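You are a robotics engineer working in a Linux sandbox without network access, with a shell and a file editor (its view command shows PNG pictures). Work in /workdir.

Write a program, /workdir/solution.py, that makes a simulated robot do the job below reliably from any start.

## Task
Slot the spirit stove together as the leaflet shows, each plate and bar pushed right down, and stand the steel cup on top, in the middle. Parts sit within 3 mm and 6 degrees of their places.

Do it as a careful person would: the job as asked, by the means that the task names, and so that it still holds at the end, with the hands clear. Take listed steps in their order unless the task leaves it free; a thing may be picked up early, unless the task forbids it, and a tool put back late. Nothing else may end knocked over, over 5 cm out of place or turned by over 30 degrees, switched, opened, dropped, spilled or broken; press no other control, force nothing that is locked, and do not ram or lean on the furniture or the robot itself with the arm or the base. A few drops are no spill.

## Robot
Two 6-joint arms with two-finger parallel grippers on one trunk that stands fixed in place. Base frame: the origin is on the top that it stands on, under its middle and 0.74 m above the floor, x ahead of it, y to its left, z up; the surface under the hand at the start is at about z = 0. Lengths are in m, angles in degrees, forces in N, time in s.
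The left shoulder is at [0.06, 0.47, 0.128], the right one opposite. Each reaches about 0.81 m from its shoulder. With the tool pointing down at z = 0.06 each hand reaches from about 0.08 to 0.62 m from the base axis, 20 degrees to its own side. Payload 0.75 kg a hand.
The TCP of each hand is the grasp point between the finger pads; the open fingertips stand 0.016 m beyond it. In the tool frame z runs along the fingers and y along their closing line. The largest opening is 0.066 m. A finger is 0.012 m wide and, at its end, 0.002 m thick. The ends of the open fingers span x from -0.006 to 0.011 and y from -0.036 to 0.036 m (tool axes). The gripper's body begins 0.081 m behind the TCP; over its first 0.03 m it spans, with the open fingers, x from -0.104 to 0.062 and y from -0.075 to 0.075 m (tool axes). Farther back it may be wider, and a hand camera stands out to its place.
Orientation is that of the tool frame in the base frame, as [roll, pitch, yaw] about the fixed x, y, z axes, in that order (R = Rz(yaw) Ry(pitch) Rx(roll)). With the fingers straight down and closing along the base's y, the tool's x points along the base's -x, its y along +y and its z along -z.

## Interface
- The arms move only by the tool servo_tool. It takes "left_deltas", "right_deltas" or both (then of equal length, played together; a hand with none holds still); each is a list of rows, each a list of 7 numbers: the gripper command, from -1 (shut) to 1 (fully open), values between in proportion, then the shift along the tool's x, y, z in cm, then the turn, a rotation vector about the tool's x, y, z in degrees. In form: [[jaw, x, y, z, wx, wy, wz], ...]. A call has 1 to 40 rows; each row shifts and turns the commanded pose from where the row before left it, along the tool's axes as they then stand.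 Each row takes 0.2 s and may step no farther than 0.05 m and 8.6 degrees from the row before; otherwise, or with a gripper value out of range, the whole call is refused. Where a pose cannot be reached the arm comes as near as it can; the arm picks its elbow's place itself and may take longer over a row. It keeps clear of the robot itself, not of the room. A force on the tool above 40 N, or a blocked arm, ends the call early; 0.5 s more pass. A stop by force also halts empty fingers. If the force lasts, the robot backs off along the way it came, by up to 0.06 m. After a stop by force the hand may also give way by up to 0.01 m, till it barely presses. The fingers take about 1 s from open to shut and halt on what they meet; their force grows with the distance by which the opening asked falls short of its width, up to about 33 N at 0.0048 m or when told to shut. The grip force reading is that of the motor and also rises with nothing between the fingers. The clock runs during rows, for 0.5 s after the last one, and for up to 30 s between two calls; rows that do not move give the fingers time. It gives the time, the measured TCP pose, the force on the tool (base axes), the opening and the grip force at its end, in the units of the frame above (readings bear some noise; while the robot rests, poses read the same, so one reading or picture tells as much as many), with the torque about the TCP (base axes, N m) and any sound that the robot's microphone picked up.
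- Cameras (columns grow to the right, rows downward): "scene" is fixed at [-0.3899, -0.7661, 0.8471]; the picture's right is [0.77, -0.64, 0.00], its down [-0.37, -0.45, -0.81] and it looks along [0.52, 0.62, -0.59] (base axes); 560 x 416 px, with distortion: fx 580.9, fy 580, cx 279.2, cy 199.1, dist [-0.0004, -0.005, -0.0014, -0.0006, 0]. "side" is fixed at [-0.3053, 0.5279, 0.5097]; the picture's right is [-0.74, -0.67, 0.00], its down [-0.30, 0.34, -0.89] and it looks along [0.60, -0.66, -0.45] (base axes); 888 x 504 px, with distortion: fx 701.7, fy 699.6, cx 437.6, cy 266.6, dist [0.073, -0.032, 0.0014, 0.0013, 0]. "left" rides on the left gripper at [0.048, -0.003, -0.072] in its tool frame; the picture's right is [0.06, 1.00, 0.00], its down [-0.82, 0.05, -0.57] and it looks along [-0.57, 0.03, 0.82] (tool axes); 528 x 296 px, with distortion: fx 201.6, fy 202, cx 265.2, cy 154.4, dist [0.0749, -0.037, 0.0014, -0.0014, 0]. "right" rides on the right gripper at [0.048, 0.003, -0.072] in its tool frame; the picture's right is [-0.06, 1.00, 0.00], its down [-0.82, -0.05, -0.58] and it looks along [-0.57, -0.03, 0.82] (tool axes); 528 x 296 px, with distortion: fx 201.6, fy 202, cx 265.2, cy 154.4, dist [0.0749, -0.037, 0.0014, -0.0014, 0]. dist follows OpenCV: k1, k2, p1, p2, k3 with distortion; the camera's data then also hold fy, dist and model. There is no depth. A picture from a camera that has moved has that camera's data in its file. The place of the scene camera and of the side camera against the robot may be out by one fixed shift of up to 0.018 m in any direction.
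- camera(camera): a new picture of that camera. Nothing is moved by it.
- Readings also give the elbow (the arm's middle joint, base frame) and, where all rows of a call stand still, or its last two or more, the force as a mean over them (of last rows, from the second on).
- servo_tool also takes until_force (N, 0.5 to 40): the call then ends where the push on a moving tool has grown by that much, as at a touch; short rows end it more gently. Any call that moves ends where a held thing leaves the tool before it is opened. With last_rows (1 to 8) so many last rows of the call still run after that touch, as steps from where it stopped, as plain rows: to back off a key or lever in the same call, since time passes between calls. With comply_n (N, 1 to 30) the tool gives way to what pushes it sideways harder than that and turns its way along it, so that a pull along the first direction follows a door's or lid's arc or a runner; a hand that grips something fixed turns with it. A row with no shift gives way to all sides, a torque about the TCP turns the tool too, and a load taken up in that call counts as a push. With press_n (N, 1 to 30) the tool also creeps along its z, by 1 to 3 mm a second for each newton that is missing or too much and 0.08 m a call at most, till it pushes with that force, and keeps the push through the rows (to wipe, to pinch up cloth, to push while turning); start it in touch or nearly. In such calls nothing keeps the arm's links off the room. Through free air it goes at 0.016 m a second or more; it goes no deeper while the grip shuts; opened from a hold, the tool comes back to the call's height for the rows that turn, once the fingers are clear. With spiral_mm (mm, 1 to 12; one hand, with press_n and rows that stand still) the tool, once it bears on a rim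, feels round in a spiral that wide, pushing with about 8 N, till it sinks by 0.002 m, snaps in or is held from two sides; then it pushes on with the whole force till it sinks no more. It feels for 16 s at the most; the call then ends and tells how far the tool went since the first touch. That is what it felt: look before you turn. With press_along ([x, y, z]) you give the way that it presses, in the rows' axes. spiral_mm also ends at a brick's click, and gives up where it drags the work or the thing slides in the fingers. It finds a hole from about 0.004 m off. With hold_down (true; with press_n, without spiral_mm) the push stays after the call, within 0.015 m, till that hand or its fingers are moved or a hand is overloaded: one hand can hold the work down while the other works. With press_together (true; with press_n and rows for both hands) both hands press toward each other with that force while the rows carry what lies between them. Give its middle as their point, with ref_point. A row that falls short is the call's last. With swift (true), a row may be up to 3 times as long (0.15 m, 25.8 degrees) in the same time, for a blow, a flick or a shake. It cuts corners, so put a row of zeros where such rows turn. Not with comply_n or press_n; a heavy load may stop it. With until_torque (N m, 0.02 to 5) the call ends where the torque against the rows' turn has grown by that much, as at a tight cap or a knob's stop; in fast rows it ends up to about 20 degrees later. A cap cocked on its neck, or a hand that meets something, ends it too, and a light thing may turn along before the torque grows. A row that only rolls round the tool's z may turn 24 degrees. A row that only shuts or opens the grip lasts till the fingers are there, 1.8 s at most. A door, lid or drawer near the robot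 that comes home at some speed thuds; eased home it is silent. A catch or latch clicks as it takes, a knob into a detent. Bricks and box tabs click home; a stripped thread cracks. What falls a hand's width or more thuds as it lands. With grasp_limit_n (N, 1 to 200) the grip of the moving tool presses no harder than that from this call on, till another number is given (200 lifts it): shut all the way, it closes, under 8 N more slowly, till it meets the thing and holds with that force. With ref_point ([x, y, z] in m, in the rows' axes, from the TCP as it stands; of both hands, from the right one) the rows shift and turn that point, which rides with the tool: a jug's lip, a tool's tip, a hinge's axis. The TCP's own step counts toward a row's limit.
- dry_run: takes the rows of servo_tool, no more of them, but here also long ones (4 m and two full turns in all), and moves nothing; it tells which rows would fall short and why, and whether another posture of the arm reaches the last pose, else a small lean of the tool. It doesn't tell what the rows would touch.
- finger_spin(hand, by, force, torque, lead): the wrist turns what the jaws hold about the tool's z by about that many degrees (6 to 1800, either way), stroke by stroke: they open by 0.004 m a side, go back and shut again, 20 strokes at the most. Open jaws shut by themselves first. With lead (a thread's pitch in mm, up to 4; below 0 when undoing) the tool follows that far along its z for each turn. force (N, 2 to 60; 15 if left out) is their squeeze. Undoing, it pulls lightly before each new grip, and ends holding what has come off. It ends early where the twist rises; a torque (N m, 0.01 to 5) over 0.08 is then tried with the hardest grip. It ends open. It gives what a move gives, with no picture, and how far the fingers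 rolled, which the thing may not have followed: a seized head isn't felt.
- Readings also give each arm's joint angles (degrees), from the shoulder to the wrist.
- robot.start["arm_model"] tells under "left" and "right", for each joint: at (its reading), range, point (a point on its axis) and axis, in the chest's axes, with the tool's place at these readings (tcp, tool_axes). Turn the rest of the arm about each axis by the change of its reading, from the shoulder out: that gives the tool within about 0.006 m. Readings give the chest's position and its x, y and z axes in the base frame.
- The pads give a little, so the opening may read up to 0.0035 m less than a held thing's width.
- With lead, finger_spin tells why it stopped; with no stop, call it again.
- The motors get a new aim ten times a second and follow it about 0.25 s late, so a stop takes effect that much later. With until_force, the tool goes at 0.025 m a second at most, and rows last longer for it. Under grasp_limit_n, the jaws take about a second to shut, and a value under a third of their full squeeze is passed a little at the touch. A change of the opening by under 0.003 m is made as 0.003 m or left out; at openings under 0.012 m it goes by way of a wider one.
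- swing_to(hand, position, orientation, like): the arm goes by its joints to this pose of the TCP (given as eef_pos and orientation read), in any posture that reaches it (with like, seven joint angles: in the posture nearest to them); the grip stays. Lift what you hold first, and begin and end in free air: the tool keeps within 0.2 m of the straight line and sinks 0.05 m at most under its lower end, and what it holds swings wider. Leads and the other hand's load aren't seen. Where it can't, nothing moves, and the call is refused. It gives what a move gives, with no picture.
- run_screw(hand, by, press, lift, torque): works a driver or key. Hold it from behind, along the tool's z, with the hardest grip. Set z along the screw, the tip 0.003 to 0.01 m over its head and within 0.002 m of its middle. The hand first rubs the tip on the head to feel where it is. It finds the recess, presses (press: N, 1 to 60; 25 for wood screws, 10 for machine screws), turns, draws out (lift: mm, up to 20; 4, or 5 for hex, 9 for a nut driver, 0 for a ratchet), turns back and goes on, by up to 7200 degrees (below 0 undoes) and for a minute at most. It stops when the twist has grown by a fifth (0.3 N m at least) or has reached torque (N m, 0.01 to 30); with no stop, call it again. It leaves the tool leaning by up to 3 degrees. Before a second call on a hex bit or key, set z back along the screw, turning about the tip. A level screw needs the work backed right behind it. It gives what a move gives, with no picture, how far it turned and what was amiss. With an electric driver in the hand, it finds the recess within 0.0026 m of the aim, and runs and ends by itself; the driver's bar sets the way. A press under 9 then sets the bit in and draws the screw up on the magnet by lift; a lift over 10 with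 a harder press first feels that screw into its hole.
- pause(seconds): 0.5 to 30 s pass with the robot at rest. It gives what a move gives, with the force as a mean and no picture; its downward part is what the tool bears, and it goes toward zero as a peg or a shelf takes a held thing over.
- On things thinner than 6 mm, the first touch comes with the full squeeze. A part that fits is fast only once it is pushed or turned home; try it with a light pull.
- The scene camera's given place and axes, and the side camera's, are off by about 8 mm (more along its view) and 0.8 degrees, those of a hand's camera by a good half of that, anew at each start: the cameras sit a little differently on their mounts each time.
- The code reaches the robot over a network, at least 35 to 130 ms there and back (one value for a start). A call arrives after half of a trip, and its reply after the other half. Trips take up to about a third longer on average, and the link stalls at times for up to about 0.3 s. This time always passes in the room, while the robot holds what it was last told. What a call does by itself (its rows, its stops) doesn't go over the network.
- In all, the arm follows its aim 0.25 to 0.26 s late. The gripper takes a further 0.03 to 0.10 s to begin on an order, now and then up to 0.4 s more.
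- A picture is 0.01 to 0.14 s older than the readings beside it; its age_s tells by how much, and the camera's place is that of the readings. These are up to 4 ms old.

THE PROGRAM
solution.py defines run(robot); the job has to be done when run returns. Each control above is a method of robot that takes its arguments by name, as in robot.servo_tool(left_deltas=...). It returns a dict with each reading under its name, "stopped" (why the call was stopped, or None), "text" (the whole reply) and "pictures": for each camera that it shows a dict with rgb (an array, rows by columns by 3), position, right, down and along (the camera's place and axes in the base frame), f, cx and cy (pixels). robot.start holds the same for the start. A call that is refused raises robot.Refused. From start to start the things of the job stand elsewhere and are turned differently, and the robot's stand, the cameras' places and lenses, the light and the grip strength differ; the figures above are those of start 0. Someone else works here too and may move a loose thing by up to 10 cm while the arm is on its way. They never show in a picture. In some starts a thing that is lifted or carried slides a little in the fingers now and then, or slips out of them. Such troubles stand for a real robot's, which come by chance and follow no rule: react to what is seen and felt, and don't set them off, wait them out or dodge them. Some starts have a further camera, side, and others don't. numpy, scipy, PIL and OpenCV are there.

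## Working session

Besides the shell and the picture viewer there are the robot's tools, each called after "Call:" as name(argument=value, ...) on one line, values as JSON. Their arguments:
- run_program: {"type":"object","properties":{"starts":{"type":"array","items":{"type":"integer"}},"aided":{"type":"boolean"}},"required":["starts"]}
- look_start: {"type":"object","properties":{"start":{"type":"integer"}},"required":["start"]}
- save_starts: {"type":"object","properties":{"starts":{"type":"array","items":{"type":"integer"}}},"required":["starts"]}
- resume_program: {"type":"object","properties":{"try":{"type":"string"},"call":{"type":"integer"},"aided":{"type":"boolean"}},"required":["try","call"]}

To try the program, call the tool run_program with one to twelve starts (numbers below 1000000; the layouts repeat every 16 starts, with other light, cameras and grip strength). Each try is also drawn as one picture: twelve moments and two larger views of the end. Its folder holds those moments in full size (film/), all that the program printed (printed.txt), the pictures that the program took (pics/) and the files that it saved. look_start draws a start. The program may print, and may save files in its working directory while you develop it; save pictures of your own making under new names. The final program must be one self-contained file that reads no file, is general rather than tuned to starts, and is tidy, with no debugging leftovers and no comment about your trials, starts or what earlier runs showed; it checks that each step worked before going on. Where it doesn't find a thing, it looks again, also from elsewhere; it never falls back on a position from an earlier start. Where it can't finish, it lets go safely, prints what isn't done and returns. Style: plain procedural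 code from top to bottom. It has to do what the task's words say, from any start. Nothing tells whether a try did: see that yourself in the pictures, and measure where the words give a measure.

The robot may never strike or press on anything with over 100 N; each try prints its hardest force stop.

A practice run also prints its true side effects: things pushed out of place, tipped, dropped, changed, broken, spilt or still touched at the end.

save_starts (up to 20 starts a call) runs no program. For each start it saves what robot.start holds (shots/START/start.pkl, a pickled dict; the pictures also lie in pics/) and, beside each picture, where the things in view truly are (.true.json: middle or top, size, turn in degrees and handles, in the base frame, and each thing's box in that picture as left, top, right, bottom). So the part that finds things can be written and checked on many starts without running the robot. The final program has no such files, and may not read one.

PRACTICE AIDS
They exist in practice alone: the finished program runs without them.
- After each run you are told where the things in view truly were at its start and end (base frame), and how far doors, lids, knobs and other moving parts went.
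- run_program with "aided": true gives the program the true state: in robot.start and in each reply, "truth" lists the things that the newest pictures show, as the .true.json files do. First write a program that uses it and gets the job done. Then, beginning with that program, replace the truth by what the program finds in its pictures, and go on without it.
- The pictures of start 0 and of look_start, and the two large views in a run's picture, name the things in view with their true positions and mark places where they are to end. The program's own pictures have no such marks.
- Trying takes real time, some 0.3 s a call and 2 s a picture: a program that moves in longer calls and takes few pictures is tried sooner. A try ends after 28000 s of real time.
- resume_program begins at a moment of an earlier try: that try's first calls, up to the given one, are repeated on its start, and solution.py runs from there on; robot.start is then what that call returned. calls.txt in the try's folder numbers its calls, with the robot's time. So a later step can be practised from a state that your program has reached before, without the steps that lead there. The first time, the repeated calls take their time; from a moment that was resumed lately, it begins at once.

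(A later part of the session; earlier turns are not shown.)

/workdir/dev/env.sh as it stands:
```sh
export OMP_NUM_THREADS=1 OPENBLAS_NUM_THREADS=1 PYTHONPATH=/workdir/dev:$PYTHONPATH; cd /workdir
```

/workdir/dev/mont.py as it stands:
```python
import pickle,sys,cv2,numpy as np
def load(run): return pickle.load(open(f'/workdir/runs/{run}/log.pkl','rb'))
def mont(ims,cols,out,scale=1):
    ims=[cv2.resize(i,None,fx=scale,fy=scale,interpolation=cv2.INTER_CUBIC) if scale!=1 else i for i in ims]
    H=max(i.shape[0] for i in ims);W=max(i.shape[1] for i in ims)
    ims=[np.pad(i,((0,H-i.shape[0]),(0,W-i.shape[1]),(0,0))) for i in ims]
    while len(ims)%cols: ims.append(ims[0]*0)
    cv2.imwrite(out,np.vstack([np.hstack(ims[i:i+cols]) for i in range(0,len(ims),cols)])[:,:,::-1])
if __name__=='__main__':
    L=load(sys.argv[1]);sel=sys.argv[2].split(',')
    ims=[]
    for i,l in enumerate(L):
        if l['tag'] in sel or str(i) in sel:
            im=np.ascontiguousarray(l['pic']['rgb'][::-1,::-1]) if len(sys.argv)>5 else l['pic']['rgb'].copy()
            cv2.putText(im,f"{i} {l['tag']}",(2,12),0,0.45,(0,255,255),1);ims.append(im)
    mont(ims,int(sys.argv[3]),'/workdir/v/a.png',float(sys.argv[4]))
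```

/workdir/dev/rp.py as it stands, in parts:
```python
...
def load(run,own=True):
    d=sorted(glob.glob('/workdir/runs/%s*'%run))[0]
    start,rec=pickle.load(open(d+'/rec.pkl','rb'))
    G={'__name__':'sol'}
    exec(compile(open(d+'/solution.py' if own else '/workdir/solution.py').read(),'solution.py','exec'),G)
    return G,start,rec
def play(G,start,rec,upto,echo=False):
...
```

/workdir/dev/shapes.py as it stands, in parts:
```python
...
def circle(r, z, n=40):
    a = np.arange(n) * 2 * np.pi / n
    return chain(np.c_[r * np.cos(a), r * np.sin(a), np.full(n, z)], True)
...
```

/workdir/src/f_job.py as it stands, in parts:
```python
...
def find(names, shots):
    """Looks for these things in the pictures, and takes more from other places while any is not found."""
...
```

```bash
. /workdir/dev/env.sh; cat src/f_*.py
```

```text
# ---------------------------------------------------------------- looking round

GRIPPED = spread(np.array([0.4, 1, 0.3]), np.array([1, 0.3, 1]))
SLID = spread(np.array([0.3, 4, 0.2]), np.array([2.5, 0.15, 2.5]))
SEATED = spread(0.8, 0.7)
STANDING = spread(0.2, np.array([1.5, 1.5, 0.3]))


def free_hands():
    return [hand for hand in HANDS if not load_of(hand)]


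def overview(sideways):
    """Photographs the table from above with the hands that are free."""
    shots = []
    for hand in free_hands():
        park(OTHER[hand])
        ARMS[hand]['opening'] = 66
        for x, tilt in ((160, -6), (215, -3), (275, 0), (340, 6)):
            y = sideways if hand == 'left' else 80 - sideways
            q = readings_for(hand, pose(x, y, 300, pitch=(180 - tilt) * DEG))
            if in_range(q):
                travel(hand, q)
                shots.append(look(hand))
    return shots


def find(names, shots):
    """Looks for these things in the pictures, and takes more from other places while any is not found."""
    for sideways in (330, 130, 230, None):
        names = [name for name in names if not detect(shots, name)]
        if not names:
            return
        if sideways:
            shots += overview(sideways)
    raise Setback('cannot find the ' + ', '.join(names))


def check_place(shot, name):
    """Measures a thing that stands on the table. It is a setback if it is not there any more."""
    if not measure(shot, name, PUSHED):
        detect([shot], name)
        STATE['missing'].append(name)
        raise Setback(f'the {name} is not where it was')


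def settle(shots, cov, mounts):
    """Goes over the pictures afresh, from the first uncertainty, so that early guesses leave no trace."""
    fits = []
    for shot in shots:
        age_belief(shot['joints'])
        fits.append([best_fit(shot, name, spread(0.5, 3)) for name in LOOSE])
    for _ in range(2):
        errors = np.concatenate([ARMS[hand]['error'] for hand in HANDS])
        STATE['cov'] = cov.copy()
        for hand in HANDS:
            THINGS[hand + ' camera']['pose'] = mounts[hand]
        for name in LOOSE:
            assign(name, None, pose(*where(name)[:2, 3], yaw=yaw_of(where(name))), ON_TABLE)
        for shot, some in zip(shots, fits):
            age_belief(shot['joints'])
            for fit in some:
                if fit['share'] > ENOUGH:
                    absorb(fit, min(fit['share'] / 0.65, 1) ** 4 / (1 + (fit['surprise'] / 25) ** 2))
        shift_belief(-STATE['cov'][:, :24] @ np.linalg.pinv(cov[:24, :24]) @ errors)


def first_look(shots):
    """Takes the first pictures, and finds the fingers in them."""
    shots[:] = overview(230)
    for hand in HANDS:
        own = [shot for shot in shots if shot['hand'] == hand]
        ARMS[hand]['lens'] = own[0]
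        if not find_fingers(own):
            raise Setback(f'the {hand} camera does not show the fingers')
    return True


def survey(shots, cov, mounts):
    """Finds the things, and learns the arms' errors from pictures of them from several sides."""
    find(LOOSE, shots)
    for hand, views in (('right', (('pan', 55), ('pan', 35), ('second rack', 60), ('cup', 70))),
                        ('left', (('pan', 55), ('pan', 35), ('first rack', 60)))):
        park(OTHER[hand])
        for name, steepness in views:
            shots.append(look(go_and_watch([hand], name, steepness)))
            if not measure(shots[-1], name, PUSHED * 2):
                detect(shots[-1:], name)
    for _ in range(2):
        settle(shots, cov, mounts)
    STATE['handle'] = sum(map(handle_votes, shots))
    return True


# ---------------------------------------------------------------- taking and passing

def in_jaws(name, cov):
    """The covariance of a held thing's pose for that much play at the fingertips. Only flat faces sit surely."""
    unsure = ARMS[holder_of(name)]['grip']['span'] > 3
    return about(inv(THINGS[name]['pose']) @ pose(*PINCH), cov) + unsure * spread(1.5, 1)


def close_in(hand, goal, way, distances):
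    """Brings the open gripper to a pose along a direction, stopping at these distances to correct."""
    pushes = []
    for distance, slant in zip((*distances, 0, 0, 0, 0), (0.6, 1.2, 1.8, 3, 3, 3, 3)):
        bring(hand, pose(*-way * distance) @ goal, PINCH, slant)
        pushes.append(ARMS[hand]['push'])
        if pushes[-1] > max(pushes[0], 5) + 14:
            raise Setback(f'the {hand} fingers met something')
        miss = moved(goal - where(hand + ' gripper'), PINCH)
        if distance == 0 and miss @ way < 2 and norm(miss) < 4.5:
            return
    raise Setback(f'the {hand} fingers did not get to their place')


def feel_down(hand, way):
    """Sinks the fingertips a little farther, until they bear on what a flat part lies on."""
    before = min(ARMS[hand]['push'], 7)
    for _ in range(3):
        if ARMS[hand]['push'] < before + 4:
            nudge(hand, PINCH, way * 1.7)


def grasp(hand, name, grip):
    """Shuts the jaws on a thing, which they bring into their middle plane. If they catch the rack's rails, it grips higher."""
    arm, pinch = ARMS[hand], pose(*PINCH)
    arm['grip'] = grip
    set_jaws(hand, 0)
    if 9 < arm['width'] < 16 and grip['span'] == 3 and not grip['skew'] and not holder_of(name):
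        set_jaws(hand, grip['opening'])
        steer(hand, raised(where(hand + ' gripper'), 4))
        set_jaws(hand, 0)
    width = arm['width']
    if not holds(hand) or width > grip['span'] + 2.5 + abs(grip['skew']) / 3:
        set_jaws(hand, grip['opening'])
        if not holder_of(name):
            note_astray(name, middle_of(name))
        raise Setback(f'the jaws shut to {width:.0f} mm on the {name}')
    slip = twist_of(inv(where(hand + ' gripper') @ pinch) @ where(name) @ grip['open'] @ pinch)
    assign(name, hand + ' gripper', pinch @ displaced(slip * (0, 1, 0, 1, 0, 1)) @ inv(grip['shut'] @ pinch), 0)
    loosen(name, in_jaws(name, GRIPPED))
    THINGS[name]['astray'] = False


def take(hand, name, grip):
    """Lifts a thing from the table, its rack or the pan."""
    thing = THINGS[name]
    base = thing['on']
    planned = best_taking(hand, name, grip, surroundings((name,) + RESTS_ON.get(name, ())))[1]
    reframe(name, inv(where(name)) @ planned)
    handle, way = handle_direction(), way_in(name, planned @ grip['open'])
    corners = moved(planned, thing['shape']['edges'][:, 0])
    above = min(((moved(planned @ grip['open'], PINCH) - corners) @ way).max(), 22)
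    ARMS[hand]['opening'] = 66
    travel(hand, readings_for(hand, pose(*-way * 50) @ planned @ grip['open'] @ pose(z=-25)))
    for height in (above + 22, None):
        shot = look(hand)
        if base or not thing['astray']:
            check_place(shot, base or name)
        if thing['astray']:
            measure(shot, name, SHIFTED / 4)
        elif name == 'cup' and not base:
            STATE['handle'] += handle_votes(shot)
        if norm((where(name) - planned)[:3, 3]) > 20 or np.cos(handle_direction() - handle) < 0.9:
            raise Setback(f'the {name} has been moved')
        if height:
            ARMS[hand]['opening'] = grip['opening']
            steer(hand, pose(*-way * height) @ where(name) @ grip['open'])
    close_in(hand, where(name) @ grip['open'], way, (above + 12, above + 4, above / 2))
    if grip['span'] > 3 and not is_round(name):
        feel_down(hand, way)
    thing['taken at'] = middle_of(name)
    grasp(hand, name, grip)
    if base:
        loosen(base, PUSHED)
    lift(hand, rise_for(name, base))


def pass_over(giver, name, grip):
    """The other hand takes the plate in mid-air."""
    taker = OTHER[giver]
    travel(giver, meeting_place(giver, name, grip))
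    loosen(name, in_jaws(name, SLID))
    for steepness in (25, 45):
        if not measure(look(go_and_watch([taker], name, steepness)), name, in_jaws(name, SLID)):
            raise Setback(f'the {name} is not seen in the {giver} hand')
    ARMS[taker]['opening'] = grip['opening']
    goal = where(name) @ grip['open']
    travel(taker, readings_for(taker, goal @ pose(z=-70)))
    close_in(taker, goal, goal[:3, 2], (45, 28, 12))
    THINGS[name]['taken at'] = middle_of(name)
    grasp(taker, name, grip)
    set_jaws(giver, ARMS[giver]['grip']['opening'])
    start = where(giver + ' gripper')
    for back in (10, 25, 55):
        steer(giver, start @ pose(z=-back))


# ---------------------------------------------------------------- setting down

def gripper_for(name, T):
    return T @ inv(THINGS[name]['pose'])


def offset(name, goal):
    """How far the thing's corners are from a pose at the most, sideways and upward."""
    x, y, z = THINGS[name]['shape']['size'] * ((0.7, 0.7, 1) if is_round(name) else 1)
    miss = moved(where(name) - goal, grid((-x, x), (-y, y), (0, z)))
    return norm(miss[:, :2], axis=1).max(), miss[:, 2].max()


def watch(hand, name, base, slack):
    """Measures a thing and what it goes onto in one picture. False if the thing is not seen."""
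    shot = look(hand)
    if base:
        check_place(shot, base)
    return measure(shot, name, slack)


def watch_closely(hand, name, base, slack):
    """Watches with the other hand and with the hand's own camera, which has only round things well in view
    and from which the cup hides the stove."""
    seen = watch(OTHER[hand], name, base, slack)
    shot = look(hand)
    if base and name != 'cup':
        measure(shot, base, PUSHED)
    return (is_round(name) and measure(shot, name, slack)) or seen


def lower_until_pressed(hand, name, seat, gain):
    """Lowers the held thing toward its seat, keeping it in line, until it bears firmly, and eases off again."""
    arm, foot, free, ahead = ARMS[hand], THINGS[name]['pose'][:3, 3], [4], 0
    force, floor = (5, 0.4) if is_round(name) else (12, -4)
    while ahead < 30:
        miss, push = (where(name) - seat)[:3, 3], arm['push'] - np.median(free[-3:])
        if push > force or miss[2] < floor:
            break
        step = 8 if ENTRY[name] > 70 and ahead < 2 and 16 < miss[2] % 38 < 32 else 3
        if is_round(name):
            step = min(miss[2] + 1, 3)
        back = gain * (push < 4)
        nudge(hand, foot, np.r_[(miss + arm['lag'])[:2] * -back, -step], twist_of(seat @ inv(where(name)))[:3] * back / 2, 4)
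        gone = miss[2] - (where(name) - seat)[2, 3]
        ahead = ahead + step - gone if gone < 0.4 * step else 0
        if gone > 0.6 * step:
            free.append(np.clip(arm['push'], 2, 12))
    nudge(hand, foot, (0, 0, max(arm['push'] - np.median(free[-3:]), 0) / 2.2))


def push_home(hand, name, base, place):
    """Pushes the held thing right down, and once more if it is not quite there."""
    for gain, tolerance in ((0.75, 2.8), (0, 4.5)):
        lower_until_pressed(hand, name, where(base) @ place, gain)
        watch_closely(hand, name, base, in_jaws(name, SLID))
        aside, above = offset(name, where(base) @ place)
        if aside > 6 or above > 12:
            break
        if above < tolerance:
            return
    raise Setback(f'the {name} does not go down')


def set_down(hand, name, base, place):
    """Puts the held thing into a place on the base (None: the table), pushes it home and lets go."""
    entry = ENTRY[name] if base == 'pan' else 9 if base else 0
    cost, seat = best_setting(hand, name, where(base) @ place, present_grip(hand), entry + 35, surroundings(RESTS_ON.get(name, ())))
    if cost == np.inf:
        raise Setback(f'the {hand} hand cannot set the {name} down')
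    place = THINGS[name]['seat'] = inv(where(base)) @ seat
    travel(hand, readings_for(hand, gripper_for(name, raised(seat, entry + 48))))
    steer(hand, gripper_for(name, raised(seat, entry + 30)))
    loosen(name, in_jaws(name, SLID) / 2)
    go_and_watch([OTHER[hand]], name, below=14 + entry / 2)
    for height, slant in ((20, 0.7), (13, 1.5), (7, 2.5)):
        if not watch_closely(hand, name, base, in_jaws(name, SLID)):
            raise Setback(f'the {name} is not seen over its place')
        if norm((where(base) @ place - seat)[:3, 3]) > 20:
            raise Setback(f'the {base} has been moved')
        goal = gripper_for(name, raised(where(base) @ place, entry + height))
        bring(hand, goal, THINGS[name]['pose'][:3, 3], slant + is_round(name))
    push_home(hand, name, base, place)
    assign(name, base, place, STANDING if name == 'cup' or not base else SEATED)
    set_jaws(hand, ARMS[hand]['grip']['opening'])
    lift(hand, 60)
    if name == 'cup' and not base:
        STATE['handle'] = sum(handle_votes(look(camera)) for camera in HANDS)
    if not watch_closely(hand, name, base, SHIFTED):
        STATE['missing'].append(name)
        raise Setback(f'the {name} is not seen in its place')


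def in_place(name, tolerance):
    offs = [twist_of(inv(seat) @ THINGS[name]['pose']) for seat in alike(name, THINGS[name]['seat'])]
    return any(norm(off[3:]) < tolerance and norm(off[:2 if is_round(name) else 3]) < 2 * tolerance * DEG for off in offs)


# ---------------------------------------------------------------- setbacks

def lift_clear(hand):
    """Lifts a hand straight up until it and its load are free of the things."""
    balls, boxes = present_balls(hand), surroundings()
    for height in (0, 25, 50, 75, 100, 50):
        above = balls + (0, 0, height, 0)
        if gap_to_boxes(above, boxes) > 14 and (load_of(hand) or gap_between(above, present_balls(OTHER[hand])) > 8):
            break
    if height:
        lift(hand, height)


def note_astray(name, near):
    """Notes that a part lies somewhere near a point, in any way, and has to be looked for."""
    assign(name, None, pose(*near[:2]), 0)
    THINGS[name]['astray'] = True
    STATE['missing'].append(name)


def find_astray(name):
    """Looks for a part from several sides and ever closer, until two searches agree, and measures how it lies."""
    near, shots = middle_of(name), []
    note_astray(name, near)
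    for steepness, distance in ((70, 340), (55, 300), (60, 230), (45, 190), (65, 190), (40, 230)):
        shots.append(look(go_and_watch(free_hands(), name, steepness, distance)))
        before = middle_of(name)
        for base in BASES:
            measure(shots[-1], base, PUSHED)
        if len(shots) > 1 and search(shots, name, near) > 0.2 and len(shots) > 3 and norm(middle_of(name) - before) < 8:
            break
    else:
        note_astray(name, near)
        return False
    if name == 'flame ring' and where(name)[2, 2] < 0:
        reframe(name, pose(z=16, pitch=np.pi))
    if is_round(name) and where(name)[2, 2] > 0.985 and where(name)[2, 3] < 4:
        assign(name, None, pose(*middle_of(name)[:2]), STANDING + PUSHED)
        THINGS[name]['astray'] = False
    for shot in shots[::-1]:
        measure(shot, name, SHIFTED / 4 if THINGS[name]['astray'] else PUSHED)
    on_pan = inv(where('pan')) @ where(name)
    if on_pan[2, 2] > 0.9 and np.abs(on_pan[:2, 3]).max() < 65:
        assign(name, 'pan', on_pan, SEATED)
    if name == 'cup':
        STATE['handle'] = sum(map(handle_votes, shots))
    return True


def look_again(name):
    """Looks for a thing round its last place, as it should stand and then as it may lie, and last over the whole table."""
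    if name in LOOSE and not THINGS[name]['on'] and not THINGS[name]['astray']:
        shots = []
        for steepness in (70, 55, 70):
            shots.append(look(go_and_watch(free_hands(), name, steepness, 320)))
            if measure(shots[-1], name, PUSHED) or detect(shots, name):
                return
    if name in BASES or not find_astray(name):
        if name not in LOOSE:
            raise Setback(f'the {name} is lost')
        find([name], [])


def recover():
    """After a setback: frees the hands, lifts them clear and finds what has gone astray."""
    note(STATE['robot'].pause(seconds=0.5))
    for hand in HANDS:
        if load_of(hand) and not holds(hand):
            name = load_of(hand)[0]
            note_astray(name, 0.7 * middle_of(name) + 0.3 * THINGS[name]['taken at'])
    for hand in free_hands():
        if ARMS[hand]['opening'] == 0:
            set_jaws(hand, min(ARMS[hand]['width'] + 23, 66))
    for hand in sorted(HANDS, key=lambda hand: hand not in free_hands()):
        lift_clear(hand)
    while STATE['missing']:
        name = STATE['missing'][-1]
        look_again(name)
        STATE['missing'] = [other for other in STATE['missing'] if other != name]


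def keep_trying(tries, step, *details):
    """Repeats a step until it reports that it is done. Each round starts from what is known then."""
    STATE['setbacks'] = 0
    for _ in range(tries):
        try:
            if STATE['upset']:
                recover()
                STATE['upset'] = False
            if step(*details):
                return True
        except Setback as setback:
            print('Setback:', setback)
            STATE.update(upset=True, setbacks=STATE['setbacks'] + 1)
    return False


def leave_off():
    """Puts down what is still held, a plate in its rack if possible, and takes the hands away."""
    for hand in HANDS:
        if load_of(hand):
            name = load_of(hand)[0]
            set_down(hand, name, *(THINGS[name].pop('home', None) or (None, free_spot(hand, name))))
    for hand in HANDS:
        park(hand)
    return True


# ---------------------------------------------------------------- the job

def advance(name, place):
    """Does the next step toward having a part in its place on the pan. True once it is seen to be there."""
    thing, holder = THINGS[name], holder_of(name)
    thing.setdefault('seat', place)
    if thing['on'] == 'pan':
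        tolerance = 1.5 if name == 'cup' else 2.3
        for steepness in (30, 50):
            if not in_place(name, tolerance - 0.5):
                watch(go_and_watch(HANDS, name, steepness), name, 'pan', SHIFTED)
        if in_place(name, tolerance):
            return True
    cost, chain = plan(name, where('pan') @ place)
    if cost == np.inf:
        raise Setback(f'no arm reaches the {name} and its place')
    if not holder:
        take(chain[0][0], name, chain[0][1])
    elif len(chain) == 1:
        set_down(holder, name, 'pan', place)
    elif is_round(name):
        set_down(holder, name, None, free_spot(holder, name))
    else:
        pass_over(holder, name, chain[1][1])
    return False


def share_seats(names, places):
    """Shares the like places on the pan among the parts, as suits the arms."""
    def cost(order):
        return sum(min(plan(name, where('pan') @ place)[0], 99) for name, place in zip(names, order))
    return zip(names, min(places, places[::-1], key=cost) if len(places) > 1 else places)


def run(robot):
    steps = [(['burner'], [pose(z=6)]),
             (['flame ring'], [pose(z=36)]),
             (['first side plate', 'second side plate'], [pose(0, y, 6) for y in (-60, 60)]),
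             (['vent plate', 'door plate'], [pose(x, 0, 6, 90 * DEG) for x in (-50, 50)]),
             (['long bar'], [pose(z=68, yaw=90 * DEG)]),
             (['short bar'], [pose(z=68)]),
             (['cup'], [pose(z=94)])]
    undone = [name for names, _ in steps for name in names]
    set_up(robot)
    shots = []
    going = keep_trying(3, first_look, shots)
    mounts = {hand: THINGS[hand + ' camera']['pose'] for hand in HANDS}
    going = going and keep_trying(2, survey, shots, STATE['cov'].copy(), mounts)
    for names, places in steps:
        for name, place in share_seats(names, places) if going else ():
            going = going and keep_trying(14, advance, name, place)
            if going:
                undone.remove(name)
    STATE['missing'] = []
    if not keep_trying(4, leave_off):
        print('The hands could not be freed and taken away.')
    print('Not done: ' + ', '.join(undone) if undone else 'The stove is put together and the cup stands on it.')
```

```bash
. /workdir/dev/env.sh; cat dev/hook.py; cat dev/drop.py; cat dev/build.sh; cat dev/lg.sh; cat dev/rp.py; cat dev/ov.py; ls runs | tail -20
```

```text
# ================================================================ development hook
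import pickle as _pk, time as _tm, traceback as _tb, sys as _sys
np.set_printoptions(precision=1, suppress=True, linewidth=200)
_REC=[];_OUT=[];_CUR={}
def _say(*a):
    s='%3d %6.1f '%(len(_REC),_CUR.get('t',0))+' '.join(str(x) for x in a);_OUT.append(s)
    if _CUR.get('echo'): print(s)
_SEEN=[]
def _truth(ts):
    ts=ts['things'] if isinstance(ts,dict) else ts
    for t in ts:
        key=(t['name'],tuple(t['centre']),t['yaw'] if t['name'] not in('spirit burner','flame ring') else 0,t['tilt'])
        if key in _SEEN: continue
        _SEEN.append(key)
        if t['name']=='stove pan': _CUR['pan']=pose(t['centre'][0]*1000,t['centre'][1]*1000,0,(t['yaw']+90)*DEG)
        c=np.array(t['centre'])*1000
        if len(_REC)>12: _say('      TRUE',t['name'],c,'P',moved(inv(_CUR.get('pan',np.eye(4))),c)[:2],'yaw',t['yaw'],'tilt',t['tilt'],np.array(t['foot_top_z'])*1000)
class _Robot:
    def __init__(s,r): s.r=r;s.start=r.start;s.Refused=getattr(r,'Refused',Exception)
    def __getattr__(s,n):
        def f(**k):
            o=getattr(s.r,n)(**k);_REC.append((n,k,o));_CUR['t']=o.get('time',_CUR.get('t',0))
            if 'truth' in o: _truth(o['truth'])
            if o.get('stopped'): _say('STOPPED',o['stopped'])
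            return o
        return f
def _wrap(name,show):
    f=globals()[name]
    def g(*a,**k):
        if show is None: _say('>',name,*[x for x in a if isinstance(x,(str,float,int))]);return f(*a,**k)
        o=f(*a,**k);s=show(o,*a,**k)
        if s:_say(s)
        return o
    globals()[name]=g
def _tw(t): return np.r_[t[:3]/DEG,t[3:]]
def _sf(o,shot,name,*a):
    if _sys._getframe(2).f_code.co_name in('best_fit','<listcomp>','search'): return
    if _CUR.get('draw'): _CUR['draw'](shot,name,o)
    if not o['length']: return
    if _CUR.get('quiet'): return
    return '    fit %s/%s share %.2f len %d tw %s chi %.0f'%(shot['hand'],name,o['share'],o['length'],_tw(o['twist']),o['surprise'])
_wrap('fit_thing',_sf)
_wrap('best_fit',_sf)
_wrap('detect',lambda o,s,n:'detect %s %s %s'%(n,o,np.r_[where(n)[:2,3],twist_of(where(n))[2]/DEG] if o else ''))
def _g(h,g): return '%s %s z%s span %d skew %d'%(h,moved(g['shut'],PINCH),g['shut'][:3,2],g['span'],g['skew'])
_wrap('plan',lambda o,n,s:'plan %s cost %.1f %s'%(n,o[0],' > '.join(_g(*x) for x in o[1])))
def _ss(o,h,goal,*a,**k):
    T=where(h+' gripper');e=twist_of(T@inv(goal))[:3]/DEG
    return '    steer %s z %.1f err %s rot %s Fz %.1f w %.1f'%(h,goal[2,3],T[:3,3]-goal[:3,3],e,ARMS[h]['push'],ARMS[h]['width'])
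_wrap('steer',_ss)
def _sn(o,h,point,shift,*a,**k):
    T=where(h+' gripper');T0=_CUR['T0']
    n=load_of(h) and load_of(h)[0];m=''
    if n and 'seat' in THINGS[n]: m=' miss %s'%_tw(twist_of(inv(where('pan')@THINGS[n]['seat'])@where(n)))
    return '    nudge %s %s got %s rot %s z %.1f Fz %.1f w %.1f'%(h,np.array(shift,float),T[:3,3]-T0[:3,3],twist_of(T@inv(T0))[:3]/DEG,T[2,3],ARMS[h]['push'],ARMS[h]['width'])+m
_nudge=nudge
def nudge(h,*a,**k): _CUR['T0']=where(h+' gripper');return _nudge(h,*a,**k)
_wrap('nudge',_sn)
_wrap('travel',lambda o,h,g:'  travel %s q %s at %s err %s'%(h,g/DEG,where(h+' gripper')[:3,3],arm_frames(h,STATE['joints'][h])[-1,:3,3]-arm_frames(h,g)[-1,:3,3]))
_wrap('set_jaws',lambda o,h,w:'  jaws %s %s -> %.1f'%(h,w,ARMS[h]['width']))
_wrap('offset',lambda o,n,g:'  offset %s %s'%(n,np.array(o)))
_wrap('set_down',lambda o,h,n,*a:'SET %s %s'%(n,_tw(twist_of(inv(THINGS[n]['seat'])@THINGS[n]['pose']))))
for _n in('take','pass_over','set_down','survey','go_and_watch','push_home','recover','look_again','find_astray','note_astray','lift_clear','feel_down'):
    if _n in globals(): _wrap(_n,None)
_wrap('settle',lambda o,*a:'settled %s %s'%([ARMS[h]['error']/DEG for h in HANDS],[np.r_[where(n)[:2,3],twist_of(where(n))[2]/DEG] for n in LOOSE]))
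def _desc(n):
    T=where(n);return '%s on %s mid %s tilt %.0f yaw %.0f'%(n,THINGS[n]['on'],middle_of(n),np.degrees(np.arccos(np.clip(T[2,2],-1,1))),yaw_of(T)/DEG)
_wrap('search',lambda o,s,n,near:'search %d share %.2f %s'%(len(s),o,_desc(n)))
_wrap('find_astray',lambda o,n:('FOUND ' if o else 'LOST ')+_desc(n))
_Setback=Setback.__init__
def _si(s,m): _say('SETBACK',m);_Setback(s,m[:110])
Setback.__init__=_si
_run=run
def run(robot):
    t0=_tm.process_time()
    try: _run(_Robot(robot))
    except Exception: _say(_tb.format_exc());print(_tb.format_exc()[-400:])
    finally:
        _say('cal',[(h,ARMS[h]['error']/DEG) for h in HANDS],'cpu',_tm.process_time()-t0)
        if not _CUR.get('echo'):
            open('log.txt','w').write('\n'.join(_OUT)+'\n');_pk.dump((robot.start,_REC),open('rec.pkl','wb'))

# ---------------- deliberate drops
_play=play_rows
def play_rows(hand,rows,**o):
    k=_CUR.get('drop')
    if k is None or not load_of(hand) or ARMS[hand]['opening']!=0: return _play(hand,rows,**o)
    if k>=len(rows): _CUR['drop']=k-len(rows);return _play(hand,rows,**o)
    _CUR['drop']=None;wide=min(ARMS[hand]['width']+11,66)/33-1;rows=list(rows[:k+3]);rows+=[np.zeros(6)]*(k+3-len(rows))
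    _say('DROP',load_of(hand)[0],'row',k)
    note(STATE['robot'].servo_tool(**{hand+'_deltas':[[-1 if i<k else wide]+[float(v) for v in r] for i,r in enumerate(rows)]}))
    ARMS[hand].update(way=np.zeros(6),lag=np.zeros(3));_play(hand,[np.zeros(6)])
_take=take
def take(hand,name,grip):
    if 'rng' not in _CUR: _CUR['rng']=np.random.default_rng(int(STATE['robot'].start['pictures']['left']['rgb'].sum()))
    if name not in _CUR:
        _CUR[name]=1
        if _CUR['rng'].random()<0.6: _CUR['drop']=int(_CUR['rng'].integers(9,16) if is_round(name) else _CUR['rng'].integers(5,15))
    _take(hand,name,grip)
#!/bin/bash
cd /workdir; cat src/[a-f]_*.py > solution.py
[ -n "$1" ] && cat dev/hook.py >> solution.py
[ -n "$1" ] && [ "$1" != dev ] && cat dev/$1.py >> solution.py
python3 -m py_compile solution.py && rm -rf __pycache__; wc -l solution.py
#!/bin/bash
# lg.sh RUNDIR from to [grep -v pattern]
d=$(ls -d /workdir/runs/$1* | head -1)
awk -v a=$2 -v b=$3 '$1>=a && $1<=b' $d/log.txt | sed -E 's/^ *([0-9]+) +[0-9.]+ +/\1 /; s/ +/ /g; s/\[ /[/g; s/ \]/]/g; s/ share//; s/ len//' | grep -Ev "${4:-^$}" | cut -c1-${W:-150}
# helper: replay a run with the CURRENT src up to call N (stops by End); gives G (globals)
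import sys,os,pickle,glob,numpy as np,cv2,io,contextlib
sys.path.insert(0,'/workdir/dev')
from mont import mont
class End(BaseException): pass
def load(run,own=True):
    d=sorted(glob.glob('/workdir/runs/%s*'%run))[0]
    start,rec=pickle.load(open(d+'/rec.pkl','rb'))
    G={'__name__':'sol'}
    exec(compile(open(d+'/solution.py' if own else '/workdir/solution.py').read(),'solution.py','exec'),G)
    return G,start,rec
def play(G,start,rec,upto,echo=False):
    class R:
        def __init__(s): s.start=start;s.i=0;s.Refused=KeyError
        def __getattr__(s,n):
            def f(**k):
                if s.i>=len(rec) or s.i>=upto: raise End()
                m,kk,o=rec[s.i];s.i+=1
                if m!=n: sys.stderr.write('DIVERGED %d %s %s\n'%(s.i,m,n));raise End()
                return o
            return f
    G['_CUR'].update(echo=True)
    G['SHOTS']=[];ms=G['make_shot']
    def make_shot(*a):
        s=ms(*a);s['call']=len(G['_REC']);G['SHOTS'].append(s);return s
    G['make_shot']=make_shot
    with contextlib.redirect_stdout(sys.stdout if echo else io.StringIO()):
        try: G['run'](R())
        except End: pass
    return G
# ov.py RUN calls names : overlays of the chosen fits (best_fit) ; RAW=1 adds the bare crop
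import sys;sys.path.insert(0,'/workdir/dev')
from rp import *
inv=np.linalg.inv
def overlay(G,o,W=520,Hh=400):
    shot,name=o['shot'],o['name'];S=G['solids_in'](shot);T0=S[name][1]
    placed=[(s,o['seen']@inv(T0)@at) for s,at in map(S.pop,[name]+G['carried_by'](name))]
    px=np.concatenate([G['edge_samples'](shot,s,at,placed+list(S.values()),2)[1] for s,at in placed])
    if len(px)==0: return []
    lo=np.maximum(px.min(0)-12,0).astype(int);hi=np.minimum(px.max(0)+12,[528,296]).astype(int)
    Z=min(W/(hi[0]-lo[0]),Hh/(hi[1]-lo[1]))
    im=(255*(shot['rgb'][lo[1]:hi[1],lo[0]:hi[0]]/255)**float(os.environ.get('GAM',0.7))).astype(np.uint8)
    im=cv2.resize(im,None,fx=Z,fy=Z,interpolation=cv2.INTER_CUBIC);raw=im.copy()
    for p in (px-lo+0.5)*Z-0.5: cv2.circle(im,(int(p[0]*16),int(p[1]*16)),10,(0,255,0),-1,cv2.LINE_AA,4)
    cv2.putText(im,'%d %s %s %.2f'%(shot.get('call',0),shot['hand'],name,o['share']),(3,14),0,0.5,(255,255,0),1)
    return [raw,im] if os.environ.get('RAW') else [im]
if __name__=='__main__':
    G,start,rec=load(sys.argv[1],not os.environ.get('SRC'));calls=[int(c) for c in sys.argv[2].split(',')];names=sys.argv[3].split(',');ims=[]
    bf=G['best_fit']
    def best_fit(shot,name,slack):
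        o=bf(shot,name,slack)
        if len(G['_REC']) in calls and any(n in name for n in names) and o['length']: ims.extend(overlay(G,o))
        return o
    G['best_fit']=best_fit
    play(G,start,rec,max(calls));mont(ims[:9],int(os.environ.get('COLS',3)),'/workdir/v/a.png')
023_start102
023_start103
023_start104
023_start105
023_start106
023_start107
024_start20
024_start21
024_start22
024_start23
024_start24
024_start25
024_start28
024_start29
025_start108
025_start109
025_start110
025_start111
025_start112
025_start113
```

```bash
. /workdir/dev/env.sh; ls runs/025_start111 | head; grep -n "not where it was" -B12 runs/025_start111/log.txt | grep -v TRUE | cut -c1-200 | head -50
```

```text
calls.txt
film
film.png
log.txt
pics
printed.txt
rec.pkl
solution.py
625-333  502.7     steer right z 197.6 err [-0.5 -0.7  1.3] rot [-0.1  0.1 -0. ] Fz -7.5 w 26.1
626-334  503.8     steer right z 223.1 err [0.1 0.1 2.5] rot [ 0.4 -0.3  0.1] Fz -7.3 w 26.1
627-334  503.8 plan first side plate cost 0.6 left [35.4  0.  57. ] z[-0.2  0.  -1. ] span 3 skew 0
628-334  503.8 > set_down left first side plate pan
630-335  512.6   travel left q [-76.1   3.7 103.1  13.9  71.7 101.5] at [189.8 112.3 142.2] err [-1.6 -0.8  0.6]
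632-336  513.5     steer left z 123.7 err [ 1.6 -0.9  0.5] rot [-0.2  0.1  0.2] Fz 6.2 w 2.1
633-336  513.5 > go_and_watch first side plate
635-339  516.2 detect pan False 
636:339  516.2 SETBACK the pan is not where it was
```

```bash
. /workdir/dev/env.sh; W=190 dev/lg.sh 025_start111 333 345 'TRUE' | head -30; cat > dev/t21.py <<'E'
import sys;sys.path.insert(0,'/workdir/dev')
from rp import *
G,start,rec=load(sys.argv[1]);n=int(sys.argv[2])
play(G,start,rec,n)
s=G['SHOTS'][-1];print(s['call'],s['hand'])
im=s['rgb'].copy();Z=2
im=cv2.resize(im,None,fx=Z,fy=Z,interpolation=cv2.INTER_CUBIC)
S=G['solids_in'](s)
for k,(shape,at) in S.items():
    if len(shape['edges']):
        px=G['edge_samples'](s,shape,at,S.values(),3)[1]
        for p in (px+0.5)*Z-0.5: cv2.circle(im,(int(p[0]),int(p[1])),1,(0,255,0),-1)
cv2.imwrite('v/a.png',im[...,::-1])
E
python3 dev/t21.py 025_start111 339
```

```text
333 steer right z 197.6 err [-0.5 -0.7 1.3] rot [-0.1 0.1 -0.] Fz -7.5 w 26.1
334 steer right z 223.1 err [0.1 0.1 2.5] rot [0.4 -0.3 0.1] Fz -7.3 w 26.1
334 plan first side plate cost 0.6 left [35.4 0. 57.] z[-0.2 0. -1.] span 3 skew 0
334 > set_down left first side plate pan
335 travel left q [-76.1 3.7 103.1 13.9 71.7 101.5] at [189.8 112.3 142.2] err [-1.6 -0.8 0.6]
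336 steer left z 123.7 err [1.6 -0.9 0.5] rot [-0.2 0.1 0.2] Fz 6.2 w 2.1
336 > go_and_watch first side plate
339 detect pan False 
339 SETBACK the pan is not where it was
339 > recover
340 > lift_clear right
341 steer right z 264.4 err [0.1 -0.4 1.6] rot [0.4 -0. -0.] Fz -13.0 w 65.9
342 steer right z 274.4 err [0. 0.1 -7.9] rot [0.4 -0. -0.] Fz -11.7 w 65.9
342 SETBACK the right arm does not reach
342 > recover
343 > lift_clear right
344 steer right z 271.5 err [-0. 0. -5.1] rot [0. -0. 0.] Fz -5.2 w 65.9
345 steer right z 281.5 err [-0. -0. -15.1] rot [-0. -0. 0.1] Fz -4.6 w 65.9
345 SETBACK the right arm does not reach
345 > recover
339 right
```

View /workdir/v/a.png

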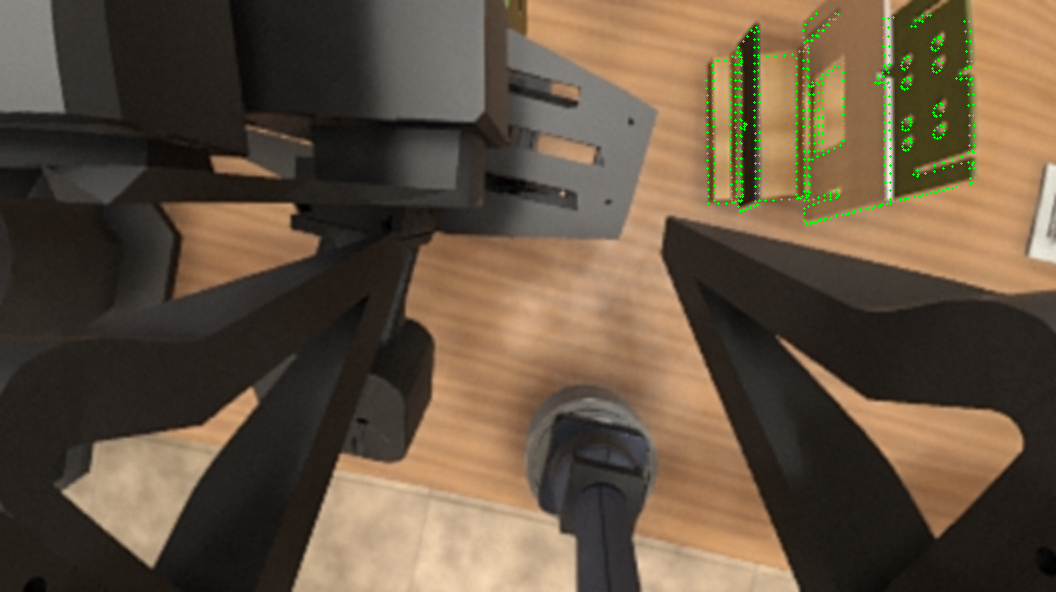

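```bash
. /workdir/dev/env.sh; cat > dev/t22.py <<'E'
import sys;sys.path.insert(0,'/workdir/dev')
from rp import *
G,start,rec=load(sys.argv[1]);n=int(sys.argv[2])
lv=G['length_in_view'];rt=G['route']
def L(h,q,name):
    o=lv(h,q,name)
    if len(G['_REC'])==n:
        T=G['arm_frames'](h,q)[-1];print('view',(q/G['DEG']).round(),T[:3,3].round(),T[:3,2].round(2),'len %.0f'%o,file=sys.stderr)
    return o
def R(h,q,*a):
    o=rt(h,q,*a)
    if len(G['_REC'])==n: print('route',(q/G['DEG']).round(),o is not None,file=sys.stderr)
    return o
G['length_in_view']=L;G['route']=R
play(G,start,rec,n+1)
print(G['where']('pan'),G['STATE']['extent'],G['STATE']['joints'])
E
python3 dev/t22.py 025_start111 336 2>&1 | cut -c1-150 | tail -75
```

```text
view [ 52.  37.  52.  35.  85. -81.] [304.  34. 169.] [-0.4  0.4 -0.8] len 777
view [ 54.  27.  70.  35.  71. -74.] [287.  22. 169.] [-0.3  0.5 -0.8] len 779
view [ 48.  37.  62.  46.  81. -91.] [315.  23. 150.] [-0.5  0.5 -0.7] len 803
view [ 48.  36.  49.  36.  91. -82.] [331.   4. 198.] [-0.4  0.4 -0.8] len 625
view [ 49.  26.  81.  48.  66. -88.] [295.   9. 150.] [-0.4  0.6 -0.7] len 832
view [ 49.  23.  71.  35.  76. -76.] [307. -14. 198.] [-0.3  0.5 -0.8] len 653
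view [ 43.  35.  60.  46.  86. -92.] [345. -10. 171.] [-0.5  0.5 -0.7] len 630
view [ 55.  28.  55.  23.  86. -63.] [295.   6. 221.] [-0.2  0.4 -0.9] len 623
view [ 44.  22.  82.  48.  71. -90.] [318. -30. 171.] [-0.4  0.6 -0.7] len 673
view [ 52.  17.  95.  50.  52. -81.] [272.  -1. 149.] [-0.2  0.7 -0.7] len 836
view [ 43.  20.  70.  35.  83. -78.] [332. -56. 232.] [-0.3  0.5 -0.8] len 544
view [ 52.  13.  86.  33.  64. -65.] [280. -26. 197.] [-0.2  0.6 -0.8] len 658
view [ 95.  -1.  98. -28.  62.  57.] [105. -38. 228.] [ 0.4  0.4 -0.8] len 512
view [ 37.  36.  55.  46.  94. -93.] [381. -51. 197.] [-0.5  0.5 -0.7] len 514
view [ 58.  19.  69.  20.  76. -51.] [272.  -4. 220.] [-0.1  0.4 -0.9] len 617
view [ 86.  -3. 117. -37.  30.  55.] [155. -35. 167.] [ 0.3  0.6 -0.7] len 681
view [ 51.  25.  51.  24.  94. -65.] [316. -31. 263.] [-0.2  0.4 -0.9] len 509
view [ 74.  -1. 104.  -1.  42.   4.] [190. -29. 195.] [ 0.2  0.5 -0.8] len 654
view [ 42.  37.  42.  36. 100. -82.] [364. -33. 232.] [-0.4  0.4 -0.8] len 506
view [ 86.  -8. 106. -18.  52.  35.] [138. -60. 228.] [ 0.3  0.5 -0.8] len 529
view [ 37.  19.  82.  47.  78. -92.] [345. -77. 196.] [-0.4  0.6 -0.7] len 554
view [ 47.  11.  99.  49.  57. -84.] [287. -44. 171.] [-0.2  0.7 -0.7] len 671
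view [102.  -5. 114. -46.  52.  79.] [ 90. -57. 191.] [ 0.5  0.5 -0.7] len 543
view [ 46.   7.  87.  33.  71. -68.] [295. -73. 232.] [-0.2  0.6 -0.8] len 542
view [82.  2. 85. -9. 70. 24.] [152. -34. 260.] [ 0.2  0.4 -0.9] len 463
view [ 54.  14.  69.  21.  83. -54.] [285. -45. 262.] [-0.1  0.4 -0.9] len 506
view [ 57.  10. 105.  48.  38. -69.] [248.  -7. 149.] [-0.1  0.7 -0.7] len 750
view [ 91. -14. 123. -37.  37.  56.] [127. -82. 192.] [ 0.3  0.6 -0.7] len 567
view [ 58.   6.  96.  28.  53. -49.] [250. -33. 196.] [-0.1  0.6 -0.8] len 596
view [ 74. -11. 109.  -1.  48.   4.] [175. -76. 229.] [ 0.2  0.5 -0.8] len 531
view [ 39.   5. 101.  48.  64. -86.] [303. -96. 196.] [-0.2  0.7 -0.7] len 553
view [ 62.  13.  78.  16.  69. -36.] [247. -10. 220.] [-0.1  0.4 -0.9] len 568
view [74. -0. 87.  0. 68.  3.] [184. -47. 261.] [ 0.1  0.4 -0.9] len 479
view [ 65.   1. 102.  17.  45. -26.] [220. -34. 196.] [ 0.1  0.6 -0.8] len 591
view [ 53.   2. 111.  48.  42. -72.] [253. -52. 170.] [-0.1  0.7 -0.7] len 629
view [ 74.  -6. 120.  -3.  21.   6.] [186. -47. 167.] [ 0.2  0.7 -0.7] len 700
view [ 52.  -2.  99.  28.  60. -52.] [255. -82. 231.] [-0.1  0.6 -0.8] len 487
view [ 74. -18. 127.  -3.  27.   6.] [169. -99. 192.] [ 0.2  0.7 -0.7] len 586
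view [ 65.   5. 111.  36.  25. -45.] [223.  -8. 147.] [ 0.1  0.7 -0.7] len 729
view [ 59.   6.  79.  16.  75. -38.] [252. -52. 262.] [-0.1  0.4 -0.9] len 468
view [ 62.  -9. 107.  17.  51. -28.] [215. -83. 230.] [ 0.   0.6 -0.8] len 493
view [ 62.  -4. 118.  36.  28. -47.] [219. -53. 169.] [ 0.1  0.7 -0.7] len 602
view [ 60.  28.  39.  12. 103. -43.] [273. -12. 288.] [-0.1  0.2 -1. ] len 457
view [ 46.  -6. 115.  47.  49. -74.] [ 259. -106.  195.] [-0.1  0.7 -0.7] len 503
view [ 64.  21.  52.   9.  95. -30.] [247. -18. 287.] [-0.1  0.3 -1. ] len 410
view [ 65.   1.  86.   9.  70. -19.] [217. -53. 261.] [ 0.   0.4 -0.9] len 449
view [ 58. -15. 124.  35.  34. -48.] [ 213. -107.  194.] [ 0.1  0.7 -0.7] len 502
view [ 54.  42.  31.  26. 101. -71.] [315.  21. 221.] [-0.3  0.3 -0.9] len 598
view [ 68.  17.  58.   5.  92. -14.] [220. -18. 287.] [ 0.   0.3 -1. ] len 357
view [ 48.  55.  27.  46. 100. -88.] [331.  41. 150.] [-0.6  0.4 -0.7] len 754
route [ 52.  37.  52.  35.  85. -81.] True
[[  1.    0.    0.  236.4]
 [ -0.    1.    0.  170.9]
 [ -0.   -0.    1.    0.1]
 [  0.    0.    0.    1. ]] [492. 414. 300.] {'left': array([-1.3,  0.1,  1.8,  0.2,  1.2,  1.8]), 'right': array([ 1.6,  0.6,  0.6, -0.5,  1.7, -1.9]
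```

```bash
. /workdir/dev/env.sh; cat > dev/t23.py <<'E'
import sys;sys.path.insert(0,'/workdir/dev')
from rp import *
np.set_printoptions(precision=1,suppress=True,linewidth=200)
G,start,rec=load(sys.argv[1])
for n in map(int,sys.argv[2].split(',')):
    m,k,o=rec[n-1]
    print(n,m,{a:(len(b) if isinstance(b,list) else b) for a,b in k.items()})
    if len(sys.argv)>3:
        for a,b in k.items():
            if isinstance(b,list): print(np.array(b))
    print(o['text'][:int(os.environ.get('N',900))])
E
N=700 python3 dev/t23.py 025_start111 336; N=1500 python3 dev/t23.py 025_start111 337 rows
```

```text
336 servo_tool {'left_deltas': 2}
time: 513.5
left_eef_pos: [0.195, 0.1175, 0.1253]
left_orientation: [-178.7, -13.1, -1.8]
left_force: [0.6, -2.6, 6.2]
left_wrist_torque: [0.29, -0.03, 0.01]
left_width: 0.0021
left_gripper_force: 27.8
left_joint angles: [75.9, 4.9, 0.0, 105.1, -14.1, 68.3, -100.8]
left_elbow: [0.0809, 0.388, 0.4218]
right_eef_pos: [0.1236, 0.0592, 0.2278]
right_orientation: [-179.7, -30.9, 13.1]
right_force: [-0.3, -0.3, -4.8]
right_wrist_torque: [-0.34, 0.13, -0.16]
right_width: 0.0261
right_gripper_force: 0.0
right_joint angles: [94.1, 32.2, 0.0, 48.4, -30.5, 93.2, -102.5]
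right_elbow: [0.0448, -0.2599, 0.3499]
left joints allow a turn about the tool's z of: [70.0, -270.0]
chest position: [-0.0001, -0.000
337 servo_tool {'right_deltas': 17}
[[ 1.  -0.  -0.4  0.2 -1.3 -0.1 -0.8]
 [ 1.   1.2 -0.  -2.  -0.   0.   0. ]
 [ 1.   0.9  2.1 -1.8  1.7 -4.3  3.3]
 [ 1.  -0.6  2.8  0.2  0.4 -6.   4.6]
 [ 1.  -0.8  3.1  0.4 -0.  -5.6  5.1]
 [ 1.  -0.8  3.3  0.6 -0.3 -5.2  5.5]
 [ 1.  -0.7  3.4  0.7 -0.6 -4.8  5.7]
 [ 1.  -0.4  3.4  0.9 -0.7 -4.4  5.9]
 [ 1.   0.8 -3.1  1.1 -1.5 -4.2  5.6]
 [ 1.   1.  -3.3  0.4 -0.  -4.4  5.2]
 [ 1.   1.2 -3.3  0.4  0.3 -4.3  4.8]
 [ 1.   1.4 -3.2  0.3  0.5 -4.2  4.5]
 [ 1.   1.6 -3.1  0.2  0.7 -4.2  4.2]
 [ 1.   1.8 -3.   0.   0.9 -4.2  3.9]
 [ 1.   1.9 -2.9 -0.1  1.1 -4.2  3.6]
 [ 1.   1.3 -1.7  0.   0.7 -2.5  2. ]
 [ 1.   0.9  0.   1.2 -0.2  0.1  0.2]]
time: 515.2
left_eef_pos: [0.1955, 0.1181, 0.1239]
left_orientation: [-178.4, -13.1, -2.1]
left_force: [-0.3, -0.8, 3.6]
left_wrist_torque: [0.07, 0.04, 0.02]
left_width: 0.0021
left_gripper_force: 27.7
left_joint angles: [75.8, 5.0, 0.0, 105.2, -14.1, 68.3, -101.1]
left_elbow: [0.081, 0.387, 0.4217]
right_eef_pos: [0.1238, 0.0615, 0.2567]
right_orientation: [-179.8, -30.7, 13.3]
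right_force: [2.2, -21.8, -9.0]
right_wrist_torque: [0.02, 0.12, 0.02]
right_width: 0.0659
right_gripper_force: 0.0
right_joint angles: [94.0, 35.4, 0.0, 37.1, -30.8, 100.1, -107.0]
right_elbow: [0.045, -0.248, 0.338]
right hand out of reach, approached as far as the arm can: row 2 (row 2: the arm would meet the other arm; short by 0.004 m and 0.0 degrees)
right joints allow a turn about the tool's z of: [0.0, -60.0]
chest position: [-0.0001, -0.0001, 0.128]
chest axes: [[1.0, 0.0, 0.0], [0.0, 1.0, 0.0], [0.0, 0.0, 1.0]]
```

```bash
. /workdir/dev/env.sh; cat > dev/t24.py <<'E'
import pickle,glob,re,sys
for d in sorted(glob.glob('/workdir/runs/02[0-9]_*')):
    try: start,rec=pickle.load(open(d+'/rec.pkl','rb'))
    except Exception as e: continue
    k=0
    for i,(m,a,o) in enumerate(rec):
        for l in o.get('text','').split('\n'):
            if 'out of reach' in l or 'short by' in l:
                k+=1
                if k<4: print(d[-12:],i+1,len(list(a.values())[0]),l[:12],l[l.find('row'):][:130],[x for x in o if x not in('text','pictures','truth') and 'reach' in x])
print([x for x in o])
E
python3 dev/t24.py
```

```text
/022_start26 484 20 left hand ou row 19 (row 19: the arm is stretched; short by 0.012 m and 2.0 degrees) ['left hand out of reach, approached as far as the arm can']
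025_start109 612 7 left hand ou row 6 (row 6: the arm would meet the robot's body; short by 0.011 m and 4.0 degrees) ['left hand out of reach, approached as far as the arm can']
025_start109 706 7 left hand ou row 5 (row 5: the arm would meet the robot's body; short by 0.007 m and 4.0 degrees) ['left hand out of reach, approached as far as the arm can']
025_start109 1102 10 left hand ou row 7 (row 7: the arm would meet the other arm; short by 0.033 m and 4.0 degrees) ['left hand out of reach, approached as far as the arm can']
025_start111 337 17 right hand o row 2 (row 2: the arm would meet the other arm; short by 0.004 m and 0.0 degrees) ['right hand out of reach, approached as far as the arm can']
025_start111 341 1 right hand o row 1 (row 1: the arm would meet the other arm; short by 0.005 m and 0.0 degrees) ['right hand out of reach, approached as far as the arm can']
025_start111 342 1 right hand o row 1 (row 1: the arm would meet the other arm; short by 0.007 m and 0.0 degrees) ['right hand out of reach, approached as far as the arm can']
025_start112 300 4 right hand o row 3 (row 3: the arm would meet the robot's body; short by 0.006 m and 0.0 degrees) ['right hand out of reach, approached as far as the arm can']
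025_start112 303 5 right hand o row 5 (row 5: the arm would meet the robot's body; short by 0.004 m and 0.0 degrees) ['right hand out of reach, approached as far as the arm can']
025_start112 304 3 right hand o row 1 (row 1: the arm would meet the robot's body; short by 0.005 m and 0.0 degrees) ['right hand out of reach, approached as far as the arm can']
['stopped', 'text', 'time', 'left_eef_pos', 'left_orientation', 'left_force', 'left_wrist_torque', 'left_width', 'left_gripper_force', 'left_joint angles', 'left_elbow', 'right_eef_pos', 'right_orientation', 'right_force', 'right_wrist_torque', 'right_width', 'right_gripper_force', 'right_joint angles', 'right_elbow', "left joints allow a turn about the tool's z of", 'chest position', 'chest axes', 'truth', 'pictures']
```

```bash
. /workdir/dev/env.sh; grep -n "DROP\|SETBACK\|STOPPED\|FOUND\|LOST\|detect" runs/025_start109/log.txt | cut -c1-170 | tail -42; cat runs/025_start109/printed.txt | tail -8 | cut -c1-200
```

```text
1150:695  864.5 SETBACK cannot find the cup
1184:714  909.6 LOST cup on None mid [247.6 234.3  35. ] tilt 0 yaw 0
1185:714  909.6 detect cup False 
1202:740  944.0 detect cup False 
1218:763  970.4 detect cup False 
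1235:789  999.0 detect cup False 
1236:789  999.0 SETBACK cannot find the cup
1271:808 1045.7 LOST cup on None mid [247.6 234.3  35. ] tilt 0 yaw 0
1272:808 1045.7 detect cup False 
1289:834 1083.4 detect cup False 
1305:857 1110.0 detect cup False 
1322:883 1139.0 detect cup False 
1323:883 1139.0 SETBACK cannot find the cup
1358:902 1186.7 LOST cup on None mid [247.6 234.3  35. ] tilt 0 yaw 0
1359:902 1186.7 detect cup False 
1376:928 1219.7 detect cup False 
1392:951 1246.2 detect cup False 
1409:977 1274.7 detect cup False 
1410:977 1274.7 SETBACK cannot find the cup
1445:996 1320.9 LOST cup on None mid [247.6 234.3  35. ] tilt 0 yaw 0
1446:996 1320.9 detect cup False 
1463:1022 1355.0 detect cup False 
1479:1045 1381.5 detect cup True [132.7 173.7   0. ]
1486:1048 1389.4 detect cup False 
1487:1048 1389.4 SETBACK the cup is not where it was
1495:1052 1394.2 detect cup False 
1502:1055 1400.1 detect cup False 
1512:1061 1410.7 detect cup False 
1513:1061 1410.7 SETBACK the cup is not where it was
1527:1068 1420.0 detect cup False 
1528:1068 1420.0 SETBACK the cup is not where it was
1542:1075 1428.4 detect cup False 
1543:1075 1428.4 SETBACK the cup is not where it was
1557:1082 1438.9 detect cup False 
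1558:1082 1438.9 SETBACK the cup is not where it was
1572:1089 1448.2 detect cup False 
1573:1089 1448.2 SETBACK the cup is not where it was
1586:1097 1461.0 detect cup False 
1587:1097 1461.0 SETBACK the cup is not where it was
1597:1101 1468.0 detect cup True [49.8 64.6  0. ]
1600:1102 1470.5 STOPPED stopped in row 7 (left hand): the force on the tool passed its limit at 63 N (the readings are from after the stop) (hand on the other arm); the 
1601:1102 1470.5 SETBACK the left arm stopped in row 7 (left hand): the force on the tool passed its limit at 63 N (the readings are from after the stop) (hand on the oth
Setback: the cup is not where it was
Setback: the cup is not where it was
Setback: the cup is not where it was
Setback: the cup is not where it was
Setback: the cup is not where it was
Setback: the cup is not where it was
Setback: the left arm stopped in row 7 (left hand): the force on the tool passed its limit at 63 N (the readings are fr
Not done: cup
```

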